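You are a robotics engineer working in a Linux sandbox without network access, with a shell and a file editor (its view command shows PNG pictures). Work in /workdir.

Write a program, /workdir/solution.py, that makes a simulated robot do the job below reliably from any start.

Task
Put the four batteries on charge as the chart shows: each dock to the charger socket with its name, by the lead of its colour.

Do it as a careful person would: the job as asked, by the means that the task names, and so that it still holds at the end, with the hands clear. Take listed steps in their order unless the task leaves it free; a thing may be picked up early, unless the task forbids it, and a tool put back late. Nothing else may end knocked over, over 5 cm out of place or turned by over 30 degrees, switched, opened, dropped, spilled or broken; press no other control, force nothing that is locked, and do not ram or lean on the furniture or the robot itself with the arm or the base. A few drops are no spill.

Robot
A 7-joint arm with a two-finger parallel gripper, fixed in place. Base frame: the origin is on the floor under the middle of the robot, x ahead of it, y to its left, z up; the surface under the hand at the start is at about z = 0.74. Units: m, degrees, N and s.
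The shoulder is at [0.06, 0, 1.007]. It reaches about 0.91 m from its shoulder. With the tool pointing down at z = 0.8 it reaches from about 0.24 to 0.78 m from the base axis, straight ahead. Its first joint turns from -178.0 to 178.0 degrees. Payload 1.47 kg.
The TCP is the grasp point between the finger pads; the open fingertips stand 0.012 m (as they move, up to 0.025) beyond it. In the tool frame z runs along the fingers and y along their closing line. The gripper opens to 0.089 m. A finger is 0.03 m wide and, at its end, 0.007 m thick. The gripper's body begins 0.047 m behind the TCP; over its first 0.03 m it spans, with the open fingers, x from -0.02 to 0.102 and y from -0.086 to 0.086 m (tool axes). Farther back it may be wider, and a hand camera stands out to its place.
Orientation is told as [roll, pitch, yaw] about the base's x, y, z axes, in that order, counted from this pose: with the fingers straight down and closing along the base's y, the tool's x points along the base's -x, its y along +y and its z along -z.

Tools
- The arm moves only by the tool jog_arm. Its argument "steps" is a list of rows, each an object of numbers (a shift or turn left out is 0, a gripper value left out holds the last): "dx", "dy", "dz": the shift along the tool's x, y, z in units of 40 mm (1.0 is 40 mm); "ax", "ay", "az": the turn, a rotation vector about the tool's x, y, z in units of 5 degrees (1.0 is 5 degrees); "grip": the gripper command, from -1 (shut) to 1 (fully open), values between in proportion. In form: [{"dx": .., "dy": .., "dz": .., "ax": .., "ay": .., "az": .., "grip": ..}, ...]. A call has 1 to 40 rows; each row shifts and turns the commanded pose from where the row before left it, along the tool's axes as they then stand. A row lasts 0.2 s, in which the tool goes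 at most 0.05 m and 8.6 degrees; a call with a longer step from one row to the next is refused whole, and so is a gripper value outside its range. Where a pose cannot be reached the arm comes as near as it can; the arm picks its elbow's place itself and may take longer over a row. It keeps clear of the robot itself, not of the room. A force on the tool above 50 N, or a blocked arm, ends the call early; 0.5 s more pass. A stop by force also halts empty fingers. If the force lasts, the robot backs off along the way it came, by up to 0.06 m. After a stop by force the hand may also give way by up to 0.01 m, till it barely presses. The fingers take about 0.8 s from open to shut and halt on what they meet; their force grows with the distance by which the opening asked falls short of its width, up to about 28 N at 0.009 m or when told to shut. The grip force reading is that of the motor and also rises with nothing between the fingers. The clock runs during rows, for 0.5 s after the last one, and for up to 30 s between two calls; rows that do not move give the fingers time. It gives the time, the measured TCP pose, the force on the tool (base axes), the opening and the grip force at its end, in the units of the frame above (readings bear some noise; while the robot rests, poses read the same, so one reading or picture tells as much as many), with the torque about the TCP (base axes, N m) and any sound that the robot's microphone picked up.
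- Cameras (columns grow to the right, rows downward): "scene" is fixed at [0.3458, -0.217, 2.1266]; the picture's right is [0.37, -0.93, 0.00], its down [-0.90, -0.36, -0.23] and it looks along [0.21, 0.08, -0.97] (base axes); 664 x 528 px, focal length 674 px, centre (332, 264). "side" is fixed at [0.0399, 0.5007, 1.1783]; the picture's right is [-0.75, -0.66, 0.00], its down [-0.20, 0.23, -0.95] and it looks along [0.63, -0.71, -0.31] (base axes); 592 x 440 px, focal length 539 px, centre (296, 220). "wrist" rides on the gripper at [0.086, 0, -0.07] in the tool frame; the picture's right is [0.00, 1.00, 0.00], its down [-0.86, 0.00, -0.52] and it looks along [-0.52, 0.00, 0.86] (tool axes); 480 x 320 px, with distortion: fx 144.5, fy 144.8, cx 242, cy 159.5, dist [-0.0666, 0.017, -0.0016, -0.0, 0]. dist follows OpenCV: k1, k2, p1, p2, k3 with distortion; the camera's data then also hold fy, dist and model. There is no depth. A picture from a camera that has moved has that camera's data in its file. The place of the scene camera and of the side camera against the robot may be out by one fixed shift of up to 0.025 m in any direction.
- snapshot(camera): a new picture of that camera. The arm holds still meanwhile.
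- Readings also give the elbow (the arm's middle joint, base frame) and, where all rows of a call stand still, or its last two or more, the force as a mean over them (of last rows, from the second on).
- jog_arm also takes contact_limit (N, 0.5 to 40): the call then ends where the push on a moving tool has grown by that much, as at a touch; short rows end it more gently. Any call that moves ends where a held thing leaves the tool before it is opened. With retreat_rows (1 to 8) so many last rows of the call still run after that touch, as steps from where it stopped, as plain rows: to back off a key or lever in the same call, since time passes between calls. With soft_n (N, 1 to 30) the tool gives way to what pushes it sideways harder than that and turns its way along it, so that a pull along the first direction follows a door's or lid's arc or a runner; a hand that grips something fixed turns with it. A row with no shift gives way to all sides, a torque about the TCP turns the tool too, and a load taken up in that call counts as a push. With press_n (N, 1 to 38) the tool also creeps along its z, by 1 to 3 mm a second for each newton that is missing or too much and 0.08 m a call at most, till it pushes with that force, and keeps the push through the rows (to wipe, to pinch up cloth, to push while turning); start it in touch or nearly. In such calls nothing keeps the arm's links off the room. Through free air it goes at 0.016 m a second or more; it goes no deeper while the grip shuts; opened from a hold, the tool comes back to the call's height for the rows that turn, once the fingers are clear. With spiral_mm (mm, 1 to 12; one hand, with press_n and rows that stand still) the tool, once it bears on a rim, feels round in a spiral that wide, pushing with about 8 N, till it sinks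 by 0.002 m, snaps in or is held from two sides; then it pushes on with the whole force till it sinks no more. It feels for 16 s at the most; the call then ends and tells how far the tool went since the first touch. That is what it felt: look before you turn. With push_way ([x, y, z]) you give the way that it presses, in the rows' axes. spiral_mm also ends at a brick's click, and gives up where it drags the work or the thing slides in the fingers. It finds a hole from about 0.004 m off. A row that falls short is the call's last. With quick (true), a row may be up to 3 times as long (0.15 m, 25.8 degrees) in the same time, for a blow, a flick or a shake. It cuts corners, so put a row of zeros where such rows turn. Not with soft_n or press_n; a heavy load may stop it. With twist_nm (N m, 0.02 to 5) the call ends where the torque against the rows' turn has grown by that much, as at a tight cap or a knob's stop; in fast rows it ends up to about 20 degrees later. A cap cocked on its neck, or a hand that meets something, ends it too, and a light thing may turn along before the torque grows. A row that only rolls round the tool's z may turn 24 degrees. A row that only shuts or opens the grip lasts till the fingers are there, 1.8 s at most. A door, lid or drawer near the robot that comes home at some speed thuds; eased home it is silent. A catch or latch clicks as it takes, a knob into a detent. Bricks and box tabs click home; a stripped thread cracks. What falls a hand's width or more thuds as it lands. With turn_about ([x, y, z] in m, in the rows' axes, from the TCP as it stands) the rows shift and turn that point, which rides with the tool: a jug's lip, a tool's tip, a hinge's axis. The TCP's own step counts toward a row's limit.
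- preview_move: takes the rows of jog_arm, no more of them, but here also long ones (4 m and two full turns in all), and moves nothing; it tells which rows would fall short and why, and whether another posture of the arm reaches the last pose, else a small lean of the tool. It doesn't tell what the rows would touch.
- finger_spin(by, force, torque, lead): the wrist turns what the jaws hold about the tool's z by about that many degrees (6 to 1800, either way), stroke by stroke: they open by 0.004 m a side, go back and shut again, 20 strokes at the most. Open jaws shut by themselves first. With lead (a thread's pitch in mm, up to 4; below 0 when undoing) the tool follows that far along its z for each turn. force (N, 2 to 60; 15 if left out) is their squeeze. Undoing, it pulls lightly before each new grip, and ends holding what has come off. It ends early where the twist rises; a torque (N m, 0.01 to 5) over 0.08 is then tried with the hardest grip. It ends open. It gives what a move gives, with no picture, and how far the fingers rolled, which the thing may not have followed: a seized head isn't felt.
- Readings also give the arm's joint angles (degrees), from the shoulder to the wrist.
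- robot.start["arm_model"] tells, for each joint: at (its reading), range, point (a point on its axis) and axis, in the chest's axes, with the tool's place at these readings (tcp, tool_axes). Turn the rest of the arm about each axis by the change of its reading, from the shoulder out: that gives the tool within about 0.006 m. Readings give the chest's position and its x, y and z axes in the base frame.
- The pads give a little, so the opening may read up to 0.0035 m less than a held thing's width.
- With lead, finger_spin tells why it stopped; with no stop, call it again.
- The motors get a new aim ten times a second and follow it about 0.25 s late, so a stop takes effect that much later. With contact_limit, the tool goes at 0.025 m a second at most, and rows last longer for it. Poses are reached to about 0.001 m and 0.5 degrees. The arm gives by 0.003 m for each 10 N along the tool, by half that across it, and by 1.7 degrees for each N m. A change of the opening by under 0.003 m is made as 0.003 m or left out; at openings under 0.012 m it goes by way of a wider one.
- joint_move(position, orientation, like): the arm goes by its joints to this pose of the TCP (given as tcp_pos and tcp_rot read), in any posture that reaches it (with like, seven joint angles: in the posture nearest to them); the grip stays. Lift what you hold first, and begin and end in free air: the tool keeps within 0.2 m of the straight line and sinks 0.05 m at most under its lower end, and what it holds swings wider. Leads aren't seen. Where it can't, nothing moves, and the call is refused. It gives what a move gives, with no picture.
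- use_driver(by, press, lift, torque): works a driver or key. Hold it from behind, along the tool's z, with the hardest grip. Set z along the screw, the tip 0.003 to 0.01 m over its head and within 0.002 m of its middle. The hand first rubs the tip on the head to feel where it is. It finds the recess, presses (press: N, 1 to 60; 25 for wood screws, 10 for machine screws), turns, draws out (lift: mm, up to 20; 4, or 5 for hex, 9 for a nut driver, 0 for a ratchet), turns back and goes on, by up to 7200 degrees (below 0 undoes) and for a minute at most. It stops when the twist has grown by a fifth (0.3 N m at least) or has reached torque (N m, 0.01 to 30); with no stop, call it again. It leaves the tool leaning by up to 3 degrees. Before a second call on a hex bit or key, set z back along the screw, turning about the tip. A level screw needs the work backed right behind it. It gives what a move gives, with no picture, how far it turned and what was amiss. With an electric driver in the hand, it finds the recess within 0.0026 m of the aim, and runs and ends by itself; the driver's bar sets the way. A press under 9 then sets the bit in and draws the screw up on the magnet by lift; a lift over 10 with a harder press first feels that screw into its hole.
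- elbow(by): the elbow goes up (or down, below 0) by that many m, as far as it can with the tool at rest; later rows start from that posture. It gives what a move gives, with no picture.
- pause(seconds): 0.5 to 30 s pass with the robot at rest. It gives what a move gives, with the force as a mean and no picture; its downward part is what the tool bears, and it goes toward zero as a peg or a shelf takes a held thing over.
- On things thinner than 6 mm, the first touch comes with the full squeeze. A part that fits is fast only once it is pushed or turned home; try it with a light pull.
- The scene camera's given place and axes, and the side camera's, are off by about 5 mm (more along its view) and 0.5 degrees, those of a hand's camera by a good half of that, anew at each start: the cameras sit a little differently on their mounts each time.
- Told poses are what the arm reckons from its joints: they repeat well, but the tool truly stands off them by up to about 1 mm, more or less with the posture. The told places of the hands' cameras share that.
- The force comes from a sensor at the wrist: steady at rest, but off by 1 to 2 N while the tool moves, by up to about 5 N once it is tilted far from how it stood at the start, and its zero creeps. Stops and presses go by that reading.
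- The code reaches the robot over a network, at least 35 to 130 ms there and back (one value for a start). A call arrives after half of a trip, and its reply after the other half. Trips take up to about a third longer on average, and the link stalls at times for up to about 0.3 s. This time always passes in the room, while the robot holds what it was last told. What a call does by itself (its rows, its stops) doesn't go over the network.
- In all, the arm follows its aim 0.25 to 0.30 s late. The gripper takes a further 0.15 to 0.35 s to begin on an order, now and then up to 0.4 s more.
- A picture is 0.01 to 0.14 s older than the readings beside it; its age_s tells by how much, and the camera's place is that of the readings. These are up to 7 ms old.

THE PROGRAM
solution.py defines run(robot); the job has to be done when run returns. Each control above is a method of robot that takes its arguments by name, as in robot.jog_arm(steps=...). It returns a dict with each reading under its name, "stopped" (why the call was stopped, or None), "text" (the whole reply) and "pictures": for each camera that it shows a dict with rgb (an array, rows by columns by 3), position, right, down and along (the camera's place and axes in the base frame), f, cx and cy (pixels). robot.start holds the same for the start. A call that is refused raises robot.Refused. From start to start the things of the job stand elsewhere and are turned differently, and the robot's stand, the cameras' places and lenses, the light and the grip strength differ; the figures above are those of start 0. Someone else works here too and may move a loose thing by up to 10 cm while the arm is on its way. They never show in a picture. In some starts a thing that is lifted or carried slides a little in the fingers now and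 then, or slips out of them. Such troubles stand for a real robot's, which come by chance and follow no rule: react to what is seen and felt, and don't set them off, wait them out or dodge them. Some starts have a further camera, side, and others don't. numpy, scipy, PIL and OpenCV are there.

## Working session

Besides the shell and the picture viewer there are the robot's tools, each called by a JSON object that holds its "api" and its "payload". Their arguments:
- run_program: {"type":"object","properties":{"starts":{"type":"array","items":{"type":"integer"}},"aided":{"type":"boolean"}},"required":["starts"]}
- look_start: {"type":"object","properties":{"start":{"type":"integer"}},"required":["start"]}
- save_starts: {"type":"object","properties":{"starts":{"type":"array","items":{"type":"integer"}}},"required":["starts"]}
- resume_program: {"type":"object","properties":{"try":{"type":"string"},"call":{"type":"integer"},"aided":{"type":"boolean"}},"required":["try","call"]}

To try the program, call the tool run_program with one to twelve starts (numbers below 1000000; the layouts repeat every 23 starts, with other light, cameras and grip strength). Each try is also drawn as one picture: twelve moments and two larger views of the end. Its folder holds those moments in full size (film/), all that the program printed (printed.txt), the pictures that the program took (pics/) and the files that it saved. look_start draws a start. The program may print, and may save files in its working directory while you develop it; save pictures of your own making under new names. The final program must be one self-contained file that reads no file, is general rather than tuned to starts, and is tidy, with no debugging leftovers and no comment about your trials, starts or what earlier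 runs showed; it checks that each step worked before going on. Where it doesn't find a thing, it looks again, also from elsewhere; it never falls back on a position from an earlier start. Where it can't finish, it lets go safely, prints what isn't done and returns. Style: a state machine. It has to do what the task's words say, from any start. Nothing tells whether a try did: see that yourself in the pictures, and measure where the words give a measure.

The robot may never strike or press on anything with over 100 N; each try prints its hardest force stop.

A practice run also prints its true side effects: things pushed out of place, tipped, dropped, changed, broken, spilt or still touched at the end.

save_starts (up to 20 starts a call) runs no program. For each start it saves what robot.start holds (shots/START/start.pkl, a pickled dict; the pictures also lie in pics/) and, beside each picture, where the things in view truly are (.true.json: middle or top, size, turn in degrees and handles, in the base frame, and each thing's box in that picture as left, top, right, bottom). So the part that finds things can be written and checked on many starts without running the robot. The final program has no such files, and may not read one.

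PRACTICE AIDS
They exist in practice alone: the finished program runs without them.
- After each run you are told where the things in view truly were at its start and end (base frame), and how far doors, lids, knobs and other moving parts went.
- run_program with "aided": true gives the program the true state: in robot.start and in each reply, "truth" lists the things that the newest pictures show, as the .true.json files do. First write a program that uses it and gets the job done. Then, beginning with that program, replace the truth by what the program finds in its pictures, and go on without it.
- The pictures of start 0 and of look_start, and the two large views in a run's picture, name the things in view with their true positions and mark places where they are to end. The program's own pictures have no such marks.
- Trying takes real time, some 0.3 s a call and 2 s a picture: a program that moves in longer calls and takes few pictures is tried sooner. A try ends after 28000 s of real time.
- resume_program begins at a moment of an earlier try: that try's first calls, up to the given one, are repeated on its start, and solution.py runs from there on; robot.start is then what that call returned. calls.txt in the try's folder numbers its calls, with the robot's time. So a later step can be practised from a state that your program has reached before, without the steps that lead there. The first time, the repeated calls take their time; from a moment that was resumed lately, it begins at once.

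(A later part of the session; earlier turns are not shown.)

{"api": "run_program", "payload": {"starts": [5001,5002,5003,5004,5005,5006,5007,5008,5009,5010,5011,5012]}}

```text
start 5001: the program ran to its end; ended at 809 s after 415 calls; force stops 0; side effects: none; picture: runs/038_start5001/film.png
truly, at the start (base frame, m): red lead middle [0.565, -0.228, 0.744]; red plug middle [0.643, -0.153, 0.746], turned -62.0 degrees; red plug middle [0.671, -0.207, 0.746], turned -63.0 degrees; blue lead middle [0.555, 0.08, 0.743]; blue plug middle [0.648, 0.135, 0.746], turned -75.0 degrees; blue plug middle [0.663, 0.077, 0.746], turned -75.0 degrees; yellow lead middle [0.489, -0.215, 0.743]; yellow plug middle [0.578, -0.154, 0.746], turned -72.0 degrees; yellow plug middle [0.597, -0.211, 0.746], turned -72.0 degrees; green lead middle [0.515, -0.005, 0.743]; green plug middle [0.623, -0.001, 0.746], turned -104.0 degrees; green plug middle [0.608, -0.059, 0.746], turned -104.0 degrees; orange t-shirt middle [0.557, 0.274, 0.777], its own corners (two of the hem, then the upper outer ends) [[0.577, 0.219, 0.743], [0.54, 0.273, 0.741], [0.574, 0.367, 0.741], [0.607, 0.295, 0.741]], the middle of its top edge [0.574, 0.313, 0.793], 17% lying open
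truly, at the end (base frame, m): red lead middle [0.606, 0.049, 0.76]; red plug middle [0.702, 0.127, 0.776], turned -90.0 degrees; red plug middle [0.702, -0.03, 0.776], turned -90.0 degrees; blue lead middle [0.604, -0.036, 0.759]; blue plug middle [0.702, 0.039, 0.776], turned -89.0 degrees; blue plug middle [0.702, -0.109, 0.776], turned -91.0 degrees; yellow lead middle [0.605, -0.143, 0.76]; yellow plug middle [0.701, -0.07, 0.777], turned -90.0 degrees; yellow plug middle [0.702, -0.219, 0.776], turned -91.0 degrees; green lead middle [0.606, -0.229, 0.759]; green plug middle [0.702, -0.15, 0.776], turned -90.0 degrees; green plug middle [0.702, -0.307, 0.776], turned -91.0 degrees; orange t-shirt middle [0.557, 0.274, 0.777], its own corners (two of the hem, then the upper outer ends) [[0.577, 0.219, 0.743], [0.54, 0.273, 0.741], [0.574, 0.367, 0.741], [0.607, 0.295, 0.741]], the middle of its top edge [0.574, 0.313, 0.793], 17% lying open
All four docks are connected.

start 5002: the program ran to its end; ended at 652 s after 363 calls; force stops 0; side effects: none; picture: runs/038_start5002/film.png
truly, at the start (base frame, m): red lead middle [0.497, -0.21, 0.744]; red plug middle [0.578, -0.137, 0.747], turned -61.0 degrees; red plug middle [0.601, -0.191, 0.746], turned -67.0 degrees; blue lead middle [0.505, 0.1, 0.743]; blue plug middle [0.608, 0.132, 0.746], turned -89.0 degrees; blue plug middle [0.609, 0.072, 0.746], turned -89.0 degrees; yellow lead middle [0.553, -0.231, 0.744]; yellow plug middle [0.658, -0.26, 0.746], turned -122.0 degrees; yellow plug middle [0.623, -0.311, 0.746], turned -119.0 degrees; green lead middle [0.558, -0.129, 0.743]; green plug middle [0.644, -0.066, 0.746], turned -70.0 degrees; green plug middle [0.665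, -0.122, 0.746], turned -70.0 degrees
truly, at the end (base frame, m): red lead middle [0.605, 0.049, 0.76]; red plug middle [0.702, 0.127, 0.776], turned -90.0 degrees; red plug middle [0.702, -0.03, 0.776], turned -90.0 degrees; blue lead middle [0.605, -0.035, 0.758]; blue plug middle [0.702, 0.039, 0.776], turned -90.0 degrees; blue plug middle [0.702, -0.11, 0.776], turned -90.0 degrees; yellow lead middle [0.605, -0.143, 0.759]; yellow plug middle [0.702, -0.07, 0.776], turned -90.0 degrees; yellow plug middle [0.702, -0.219, 0.776], turned -90.0 degrees; green lead middle [0.606, -0.229, 0.759]; green plug middle [0.702, -0.15, 0.776], turned -90.0 degrees; green plug middle [0.702, -0.307, 0.776], turned -90.0 degrees; orange t-shirt middle [0.557, 0.274, 0.777], its own corners (two of the hem, then the upper outer ends) [[0.577, 0.219, 0.743], [0.54, 0.273, 0.741], [0.574, 0.367, 0.741], [0.607, 0.295, 0.741]], the middle of its top edge [0.574, 0.313, 0.793], 17% lying open
All four docks are connected.

start 5003: the program ran to its end; ended at 782 s after 406 calls; force stops 0; side effects: none; picture: runs/038_start5003/film.png
truly, at the start (base frame, m): red lead middle [0.543, -0.131, 0.743]; red plug middle [0.643, -0.089, 0.746], turned -83.0 degrees; red plug middle [0.65, -0.149, 0.746], turned -83.0 degrees; blue lead middle [0.487, 0.115, 0.743]; blue plug middle [0.595, 0.113, 0.746], turned -107.0 degrees; blue plug middle [0.577, 0.056, 0.747], turned -107.0 degrees; yellow lead middle [0.563, -0.321, 0.743]; yellow plug middle [0.669, -0.3, 0.746], turned -95.0 degrees; yellow plug middle [0.663, -0.359, 0.746], turned -95.0 degrees; green lead middle [0.57, 0.032, 0.743]; green plug middle [0.657, 0.098, 0.746], turned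 -100.0 degrees; green plug middle [0.646, 0.039, 0.746], turned -100.0 degrees; orange t-shirt middle [0.557, 0.274, 0.777], its own corners (two of the hem, then the upper outer ends) [[0.577, 0.219, 0.743], [0.54, 0.273, 0.741], [0.574, 0.367, 0.741], [0.607, 0.295, 0.741]], the middle of its top edge [0.574, 0.313, 0.793], 17% lying open
truly, at the end (base frame, m): red lead middle [0.605, 0.05, 0.759]; red plug middle [0.702, 0.127, 0.776], turned -90.0 degrees; red plug middle [0.702, -0.03, 0.776], turned -90.0 degrees; blue lead middle [0.605, -0.036, 0.759]; blue plug middle [0.702, 0.039, 0.776], turned -90.0 degrees; blue plug middle [0.702, -0.11, 0.776], turned -90.0 degrees; yellow lead middle [0.605, -0.144, 0.757]; yellow plug middle [0.702, -0.07, 0.776], turned -90.0 degrees; yellow plug middle [0.701, -0.218, 0.775], turned -91.0 degrees; green lead middle [0.617, -0.251, 0.761]; green plug middle [0.702, -0.15, 0.776], turned -90.0 degrees; green plug middle [0.702, -0.306, 0.775], turned -91.0 degrees; orange t-shirt middle [0.557, 0.274, 0.777], its own corners (two of the hem, then the upper outer ends) [[0.577, 0.219, 0.743], [0.54, 0.273, 0.741], [0.574, 0.367, 0.741], [0.607, 0.295, 0.741]], the middle of its top edge [0.574, 0.313, 0.793], 17% lying open
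All four docks are connected.

start 5004: the program ran to its end; ended at 709 s after 372 calls; force stops 0; side effects: none; picture: runs/038_start5004/film.png
truly, at the start (base frame, m): red lead middle [0.556, -0.157, 0.743]; red plug middle [0.664, -0.146, 0.746], turned -101.0 degrees; red plug middle [0.653, -0.205, 0.746], turned -101.0 degrees; blue lead middle [0.523, 0.087, 0.743]; blue plug middle [0.63, 0.1, 0.746], turned -99.0 degrees; blue plug middle [0.621, 0.041, 0.746], turned -99.0 degrees; yellow lead middle [0.463, -0.191, 0.744]; yellow plug middle [0.563, -0.151, 0.747], turned -85.0 degrees; yellow plug middle [0.569, -0.212, 0.746], turned -84.0 degrees; green lead middle [0.53, -0.009, 0.743]; green plug middle [0.637, -0.008, 0.746], turned -106.0 degrees; green plug middle [0.621, -0.066, 0.746], turned -106.0 degrees
truly, at the end (base frame, m): red lead middle [0.606, 0.049, 0.76]; red plug middle [0.702, 0.127, 0.776], turned -90.0 degrees; red plug middle [0.701, -0.03, 0.777], turned -91.0 degrees; blue lead middle [0.604, -0.032, 0.76]; blue plug middle [0.701, 0.039, 0.777], turned -90.0 degrees; blue plug middle [0.702, -0.11, 0.776], turned -91.0 degrees; yellow lead middle [0.605, -0.143, 0.76]; yellow plug middle [0.702, -0.07, 0.776], turned -90.0 degrees; yellow plug middle [0.702, -0.219, 0.776], turned -90.0 degrees; green lead middle [0.606, -0.23, 0.759]; green plug middle [0.702, -0.15, 0.776], turned -90.0 degrees; green plug middle [0.702, -0.307, 0.776], turned -90.0 degrees; orange t-shirt middle [0.557, 0.274, 0.777], its own corners (two of the hem, then the upper outer ends) [[0.577, 0.219, 0.743], [0.54, 0.273, 0.741], [0.575, 0.366, 0.741], [0.607, 0.295, 0.741]], the middle of its top edge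 [0.574, 0.313, 0.793], 17% lying open
All four docks are connected.

start 5005: the program ran to its end; ended at 635 s after 350 calls; force stops 0; side effects: none; picture: runs/038_start5005/film.png
truly, at the start (base frame, m): red lead middle [0.492, -0.173, 0.745]; red plug middle [0.6, -0.145, 0.746], turned -87.0 degrees; red plug middle [0.591, -0.198, 0.747], turned -85.0 degrees; blue lead middle [0.56, 0.089, 0.743]; blue plug middle [0.665, 0.114, 0.746], turned -93.0 degrees; blue plug middle [0.662, 0.054, 0.746], turned -93.0 degrees; yellow lead middle [0.497, -0.229, 0.743]; yellow plug middle [0.603, -0.245, 0.746], turned -111.0 degrees; yellow plug middle [0.578, -0.298, 0.746], turned -115.0 degrees; green lead middle [0.507, -0.046, 0.743]; green plug middle [0.591, 0.022, 0.746], turned -67.0 degrees; green plug middle [0.614, -0.034, 0.746], turned -67.0 degrees
truly, at the end (base frame, m): red lead middle [0.605, 0.047, 0.76]; red plug middle [0.702, 0.127, 0.776], turned -90.0 degrees; red plug middle [0.702, -0.03, 0.776], turned -90.0 degrees; blue lead middle [0.605, -0.035, 0.758]; blue plug middle [0.702, 0.039, 0.776], turned -89.0 degrees; blue plug middle [0.702, -0.11, 0.776], turned -91.0 degrees; yellow lead middle [0.605, -0.143, 0.759]; yellow plug middle [0.702, -0.07, 0.776], turned -90.0 degrees; yellow plug middle [0.702, -0.219, 0.776], turned -90.0 degrees; green lead middle [0.606, -0.228, 0.76]; green plug middle [0.702, -0.15, 0.777], turned -90.0 degrees; green plug middle [0.702, -0.307, 0.776], turned -90.0 degrees; orange t-shirt middle [0.557, 0.274, 0.777], its own corners (two of the hem, then the upper outer ends) [[0.577, 0.219, 0.743], [0.54, 0.273, 0.741], [0.574, 0.367, 0.741], [0.607,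 0.295, 0.741]], the middle of its top edge [0.574, 0.313, 0.793], 17% lying open
All four docks are connected.

start 5006: the program ran to its end; ended at 807 s after 406 calls; force stops 0; side effects: none; picture: runs/038_start5006/film.png
truly, at the start (base frame, m): red lead middle [0.555, -0.137, 0.743]; red plug middle [0.661, -0.16, 0.746], turned -118.0 degrees; red plug middle [0.632, -0.212, 0.746], turned -118.0 degrees; blue lead middle [0.444, -0.042, 0.744]; blue plug middle [0.516, 0.04, 0.746], turned -57.0 degrees; blue plug middle [0.546, -0.012, 0.747], turned -57.0 degrees; yellow lead middle [0.552, -0.289, 0.743]; yellow plug middle [0.66, -0.286, 0.746], turned -105.0 degrees; yellow plug middle [0.644, -0.344, 0.746], turned -105.0 degrees; green lead middle [0.527, -0.025, 0.743]; green plug middle [0.63, 0.007, 0.746], turned -89.0 degrees; green plug middle [0.631, -0.053, 0.746], turned -89.0 degrees
truly, at the end (base frame, m): red lead middle [0.606, 0.001, 0.759]; red plug middle [0.702, 0.077, 0.776], turned -90.0 degrees; red plug middle [0.702, -0.08, 0.776], turned -90.0 degrees; blue lead middle [0.618, -0.078, 0.771]; blue plug middle [0.702, -0.16, 0.776], turned 124.0 degrees; blue plug middle [0.701, -0.011, 0.776], turned -89.0 degrees; yellow lead middle [0.605, -0.194, 0.758]; yellow plug middle [0.702, -0.12, 0.776], turned -90.0 degrees; yellow plug middle [0.702, -0.269, 0.776], turned -91.0 degrees; green lead middle [0.606, -0.279, 0.761]; green plug middle [0.702, -0.357, 0.776], turned 90.0 degrees; green plug middle [0.702, -0.2, 0.775], turned 90.0 degrees; orange t-shirt middle [0.557, 0.224, 0.777], its own corners (two of the hem, then the upper outer ends) [[0.577, 0.169, 0.743], [0.54,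 0.223, 0.741], [0.574, 0.317, 0.741], [0.607, 0.245, 0.741]], the middle of its top edge [0.574, 0.263, 0.793], 17% lying open
All four docks are connected.

start 5007: the program ran to its end; ended at 638 s after 361 calls; force stops 0; side effects: none; picture: runs/038_start5007/film.png
truly, at the start (base frame, m): red lead middle [0.492, -0.088, 0.743]; red plug middle [0.6, -0.09, 0.746], turned -107.0 degrees; red plug middle [0.582, -0.147, 0.746], turned -107.0 degrees; blue lead middle [0.456, 0.044, 0.743]; blue plug middle [0.55, 0.097, 0.746], turned -77.0 degrees; blue plug middle [0.564, 0.038, 0.747], turned -77.0 degrees; yellow lead middle [0.51, -0.261, 0.743]; yellow plug middle [0.594, -0.195, 0.746], turned -68.0 degrees; yellow plug middle [0.617, -0.25, 0.746], turned -68.0 degrees; green lead middle [0.585, -0.016, 0.745]; green plug middle [0.659, -0.03, 0.746], turned -81.0 degrees; green plug middle [0.668, -0.089, 0.746], turned -81.0 degrees; orange t-shirt middle [0.557, 0.324, 0.777], its own corners (two of the hem, then the upper outer ends) [[0.577, 0.269, 0.743], [0.54, 0.323, 0.741], [0.574, 0.417, 0.741], [0.607, 0.345, 0.741]], the middle of its top edge [0.574, 0.363, 0.793], 17% lying open
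truly, at the end (base frame, m): red lead middle [0.605, 0.1, 0.759]; red plug middle [0.702, 0.177, 0.776], turned -90.0 degrees; red plug middle [0.702, 0.02, 0.776], turned -90.0 degrees; blue lead middle [0.605, 0.015, 0.758]; blue plug middle [0.702, 0.089, 0.776], turned -90.0 degrees; blue plug middle [0.702, -0.06, 0.776], turned -90.0 degrees; yellow lead middle [0.605, -0.095, 0.759]; yellow plug middle [0.702, -0.02, 0.776], turned -89.0 degrees; yellow plug middle [0.702, -0.169, 0.776], turned -90.0 degrees; green lead middle [0.613, -0.153, 0.76]; green plug middle [0.702, -0.1, 0.776], turned -90.0 degrees; green plug middle [0.702, -0.257, 0.776], turned -90.0 degrees; orange t-shirt middle [0.557, 0.324, 0.777], its own corners (two of the hem, then the upper outer ends) [[0.577, 0.269, 0.743], [0.54, 0.323, 0.741], [0.574, 0.417, 0.741], [0.607, 0.345, 0.741]], the middle of its top edge [0.574, 0.363, 0.793], 17% lying open
All four docks are connected.

start 5008: the program ran to its end; ended at 629 s after 344 calls; force stops 0; side effects: none; picture: runs/038_start5008/film.png
truly, at the start (base frame, m): red lead middle [0.522, -0.216, 0.743]; red plug middle [0.604, -0.146, 0.746], turned -67.0 degrees; red plug middle [0.628, -0.202, 0.747], turned -67.0 degrees; blue lead middle [0.562, 0.154, 0.743]; blue plug middle [0.667, 0.133, 0.746], turned -118.0 degrees; blue plug middle [0.64, 0.08, 0.746], turned -118.0 degrees; yellow lead middle [0.549, -0.238, 0.744]; yellow plug middle [0.663, -0.251, 0.746], turned -109.0 degrees; yellow plug middle [0.626, -0.306, 0.746], turned -111.0 degrees; green lead middle [0.481, -0.01, 0.743]; green plug middle [0.586, -0.031, 0.746], turned -117.0 degrees; green plug middle [0.559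, -0.084, 0.746], turned -117.0 degrees
truly, at the end (base frame, m): red lead middle [0.605, 0.046, 0.76]; red plug middle [0.702, 0.127, 0.776], turned -90.0 degrees; red plug middle [0.702, -0.03, 0.776], turned -90.0 degrees; blue lead middle [0.605, -0.035, 0.758]; blue plug middle [0.702, 0.039, 0.776], turned -89.0 degrees; blue plug middle [0.702, -0.11, 0.776], turned -90.0 degrees; yellow lead middle [0.605, -0.143, 0.759]; yellow plug middle [0.702, -0.07, 0.776], turned -90.0 degrees; yellow plug middle [0.702, -0.219, 0.776], turned -90.0 degrees; green lead middle [0.606, -0.23, 0.759]; green plug middle [0.702, -0.15, 0.776], turned -90.0 degrees; green plug middle [0.702, -0.307, 0.776], turned -90.0 degrees; orange t-shirt middle [0.557, 0.274, 0.777], its own corners (two of the hem, then the upper outer ends) [[0.577, 0.219, 0.743], [0.54, 0.273, 0.741], [0.574, 0.367, 0.741], [0.607, 0.295, 0.741]], the middle of its top edge [0.574, 0.313, 0.793], 17% lying open
All four docks are connected.

start 5009: the program ran to its end; ended at 732 s after 384 calls; force stops 0; side effects: none; picture: runs/038_start5009/film.png
truly, at the start (base frame, m): red lead middle [0.543, -0.123, 0.744]; red plug middle [0.639, -0.071, 0.746], turned -77.0 degrees; red plug middle [0.649, -0.129, 0.746], turned -79.0 degrees; blue lead middle [0.433, 0.146, 0.743]; blue plug middle [0.541, 0.151, 0.746], turned -104.0 degrees; blue plug middle [0.527, 0.093, 0.746], turned -104.0 degrees; yellow lead middle [0.513, -0.206, 0.745]; yellow plug middle [0.614, -0.23, 0.746], turned -121.0 degrees; yellow plug middle [0.591, -0.285, 0.746], turned -119.0 degrees; green lead middle [0.504, -0.021, 0.743]; green plug middle [0.599, 0.029, 0.746],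 turned -78.0 degrees; green plug middle [0.611, -0.029, 0.746], turned -78.0 degrees
truly, at the end (base frame, m): red lead middle [0.606, 0.101, 0.761]; red plug middle [0.702, 0.177, 0.776], turned -90.0 degrees; red plug middle [0.702, 0.02, 0.777], turned -90.0 degrees; blue lead middle [0.605, 0.014, 0.757]; blue plug middle [0.702, 0.089, 0.776], turned -90.0 degrees; blue plug middle [0.702, -0.06, 0.776], turned -90.0 degrees; yellow lead middle [0.604, -0.091, 0.76]; yellow plug middle [0.701, -0.02, 0.775], turned -90.0 degrees; yellow plug middle [0.702, -0.169, 0.776], turned -90.0 degrees; green lead middle [0.606, -0.178, 0.758]; green plug middle [0.702, -0.1, 0.776], turned -90.0 degrees; green plug middle [0.702, -0.257, 0.776], turned -91.0 degrees; orange t-shirt middle [0.557, 0.324, 0.777], its own corners (two of the hem, then the upper outer ends) [[0.577, 0.269, 0.743], [0.54, 0.323, 0.741], [0.574, 0.417, 0.741], [0.607, 0.345, 0.741]], the middle of its top edge [0.574, 0.363, 0.793], 17% lying open
All four docks are connected.

start 5010: the program ran to its end; ended at 833 s after 397 calls; force stops 0; side effects: none; picture: runs/038_start5010/film.png
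truly, at the start (base frame, m): red lead middle [0.565, -0.119, 0.745]; red plug middle [0.67, -0.11, 0.746], turned -101.0 degrees; red plug middle [0.659, -0.169, 0.746], turned -101.0 degrees; blue lead middle [0.561, 0.056, 0.743]; blue plug middle [0.639, 0.129, 0.746], turned -62.0 degrees; blue plug middle [0.666, 0.077, 0.746], turned -65.0 degrees; yellow lead middle [0.477, -0.206, 0.743]; yellow plug middle [0.582, -0.226, 0.746], turned -117.0 degrees; yellow plug middle [0.555, -0.279, 0.746], turned -117.0 degrees; green lead middle [0.502, -0.019, 0.744]; green plug middle [0.606, -0.039, 0.747], turned -118.0 degrees; green plug middle [0.581, -0.095, 0.746], turned -119.0 degrees; orange t-shirt middle [0.557, 0.274, 0.777], its own corners (two of the hem, then the upper outer ends) [[0.577, 0.219, 0.743], [0.54, 0.273, 0.741], [0.574, 0.367, 0.741], [0.607, 0.295, 0.741]], the middle of its top edge [0.574, 0.313, 0.793], 17% lying open
truly, at the end (base frame, m): red lead middle [0.606, 0.051, 0.76]; red plug middle [0.702, 0.127, 0.776], turned -90.0 degrees; red plug middle [0.702, -0.03, 0.776], turned -90.0 degrees; blue lead middle [0.605, -0.035, 0.757]; blue plug middle [0.702, 0.039, 0.776], turned -90.0 degrees; blue plug middle [0.702, -0.11, 0.776], turned -91.0 degrees; yellow lead middle [0.605, -0.142, 0.76]; yellow plug middle [0.702, -0.07, 0.776], turned -90.0 degrees; yellow plug middle [0.702, -0.219, 0.776], turned -90.0 degrees; green lead middle [0.606, -0.228, 0.758]; green plug middle [0.702, -0.15, 0.776], turned -90.0 degrees; green plug middle [0.702, -0.307, 0.776], turned -90.0 degrees; orange t-shirt middle [0.557, 0.274, 0.777], its own corners (two of the hem, then the upper outer ends) [[0.577, 0.219, 0.743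], [0.54, 0.273, 0.741], [0.574, 0.367, 0.741], [0.607, 0.295, 0.741]], the middle of its top edge [0.574, 0.313, 0.793], 17% lying open
All four docks are connected.

start 5011: the program ran to its end; ended at 648 s after 370 calls; force stops 0; side effects: none; picture: runs/038_start5011/film.png
truly, at the start (base frame, m): red lead middle [0.501, -0.174, 0.743]; red plug middle [0.598, -0.147, 0.746], turned -81.0 degrees; red plug middle [0.608, -0.207, 0.746], turned -81.0 degrees; blue lead middle [0.487, 0.089, 0.743]; blue plug middle [0.589, 0.125, 0.746], turned -87.0 degrees; blue plug middle [0.592, 0.065, 0.746], turned -87.0 degrees; yellow lead middle [0.456, -0.278, 0.743]; yellow plug middle [0.541, -0.213, 0.747], turned -69.0 degrees; yellow plug middle [0.563, -0.269, 0.746], turned -69.0 degrees; green lead middle [0.531, -0.034, 0.743]; green plug middle [0.62, 0.027, 0.746], turned -72.0 degrees; green plug middle [0.639, -0.029, 0.746], turned -72.0 degrees; orange t-shirt middle [0.557, 0.274, 0.777], its own corners (two of the hem, then the upper outer ends) [[0.577, 0.219, 0.743], [0.54, 0.273, 0.741], [0.574, 0.367, 0.741], [0.607, 0.295, 0.741]], the middle of its top edge [0.574, 0.313, 0.793], 17% lying open
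truly, at the end (base frame, m): red lead middle [0.607, 0.058, 0.762]; red plug middle [0.702, 0.127, 0.776], turned -90.0 degrees; red plug middle [0.702, -0.03, 0.776], turned -90.0 degrees; blue lead middle [0.605, -0.035, 0.758]; blue plug middle [0.702, 0.039, 0.776], turned -90.0 degrees; blue plug middle [0.702, -0.11, 0.776], turned -90.0 degrees; yellow lead middle [0.605, -0.143, 0.761]; yellow plug middle [0.702, -0.07, 0.776], turned -90.0 degrees; yellow plug middle [0.702, -0.219, 0.776], turned -90.0 degrees; green lead middle [0.606, -0.229, 0.758]; green plug middle [0.702, -0.15, 0.776], turned -90.0 degrees; green plug middle [0.702, -0.307, 0.776], turned -90.0 degrees; orange t-shirt middle [0.557, 0.274, 0.777], its own corners (two of the hem, then the upper outer ends) [[0.577, 0.219, 0.743], [0.54, 0.273, 0.741], [0.574, 0.367, 0.741], [0.607, 0.295, 0.741]], the middle of its top edge [0.574, 0.313, 0.793], 17% lying open
All four docks are connected.

start 5012: the program ran to its end; ended at 612 s after 330 calls; force stops 0; side effects: none; picture: runs/038_start5012/film.png
truly, at the start (base frame, m): red lead middle [0.532, -0.128, 0.743]; red plug middle [0.607, -0.052, 0.746], turned -64.0 degrees; red plug middle [0.638, -0.104, 0.746], turned -61.0 degrees; blue lead middle [0.513, 0.11, 0.743]; blue plug middle [0.598, 0.176, 0.746], turned -68.0 degrees; blue plug middle [0.62, 0.12, 0.746], turned -69.0 degrees; yellow lead middle [0.465, -0.16, 0.744]; yellow plug middle [0.561, -0.121, 0.747], turned -86.0 degrees; yellow plug middle [0.572, -0.17, 0.746], turned -78.0 degrees; green lead middle [0.491, 0.08, 0.744]; green plug middle [0.604, 0.077, 0.747], turned -105.0 degrees; green plug middle [0.575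, 0.02, 0.746], turned -105.0 degrees
truly, at the end (base frame, m): red lead middle [0.606, 0.1, 0.759]; red plug middle [0.702, 0.177, 0.776], turned -90.0 degrees; red plug middle [0.702, 0.02, 0.776], turned -90.0 degrees; blue lead middle [0.605, 0.014, 0.759]; blue plug middle [0.702, 0.089, 0.776], turned -90.0 degrees; blue plug middle [0.702, -0.06, 0.776], turned -91.0 degrees; yellow lead middle [0.605, -0.094, 0.758]; yellow plug middle [0.702, -0.02, 0.776], turned -90.0 degrees; yellow plug middle [0.702, -0.169, 0.776], turned -90.0 degrees; green lead middle [0.606, -0.177, 0.759]; green plug middle [0.702, -0.1, 0.776], turned -90.0 degrees; green plug middle [0.702, -0.257, 0.776], turned -90.0 degrees; orange t-shirt middle [0.557, 0.324, 0.777], its own corners (two of the hem, then the upper outer ends) [[0.577, 0.269, 0.743], [0.54, 0.323, 0.741], [0.574, 0.417, 0.741], [0.607, 0.345, 0.741]], the middle of its top edge [0.574, 0.363, 0.793], 17% lying open
All four docks are connected.
```

```bash
cd /workdir && wc -l solution.py && md5sum solution.py && python3 -m py_compile solution.py && grep -nE "open\(|pickle|np\.load|imread|imwrite|truth|TODO|debug" solution.py; ls runs | tail -14
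```

```text
1421 solution.py
458fb425bb1fbbc43c0cccccd9f6849b  solution.py
036_start143
037_start143
038_start5001
038_start5002
038_start5003
038_start5004
038_start5005
038_start5006
038_start5007
038_start5008
038_start5009
038_start5010
038_start5011
038_start5012
```

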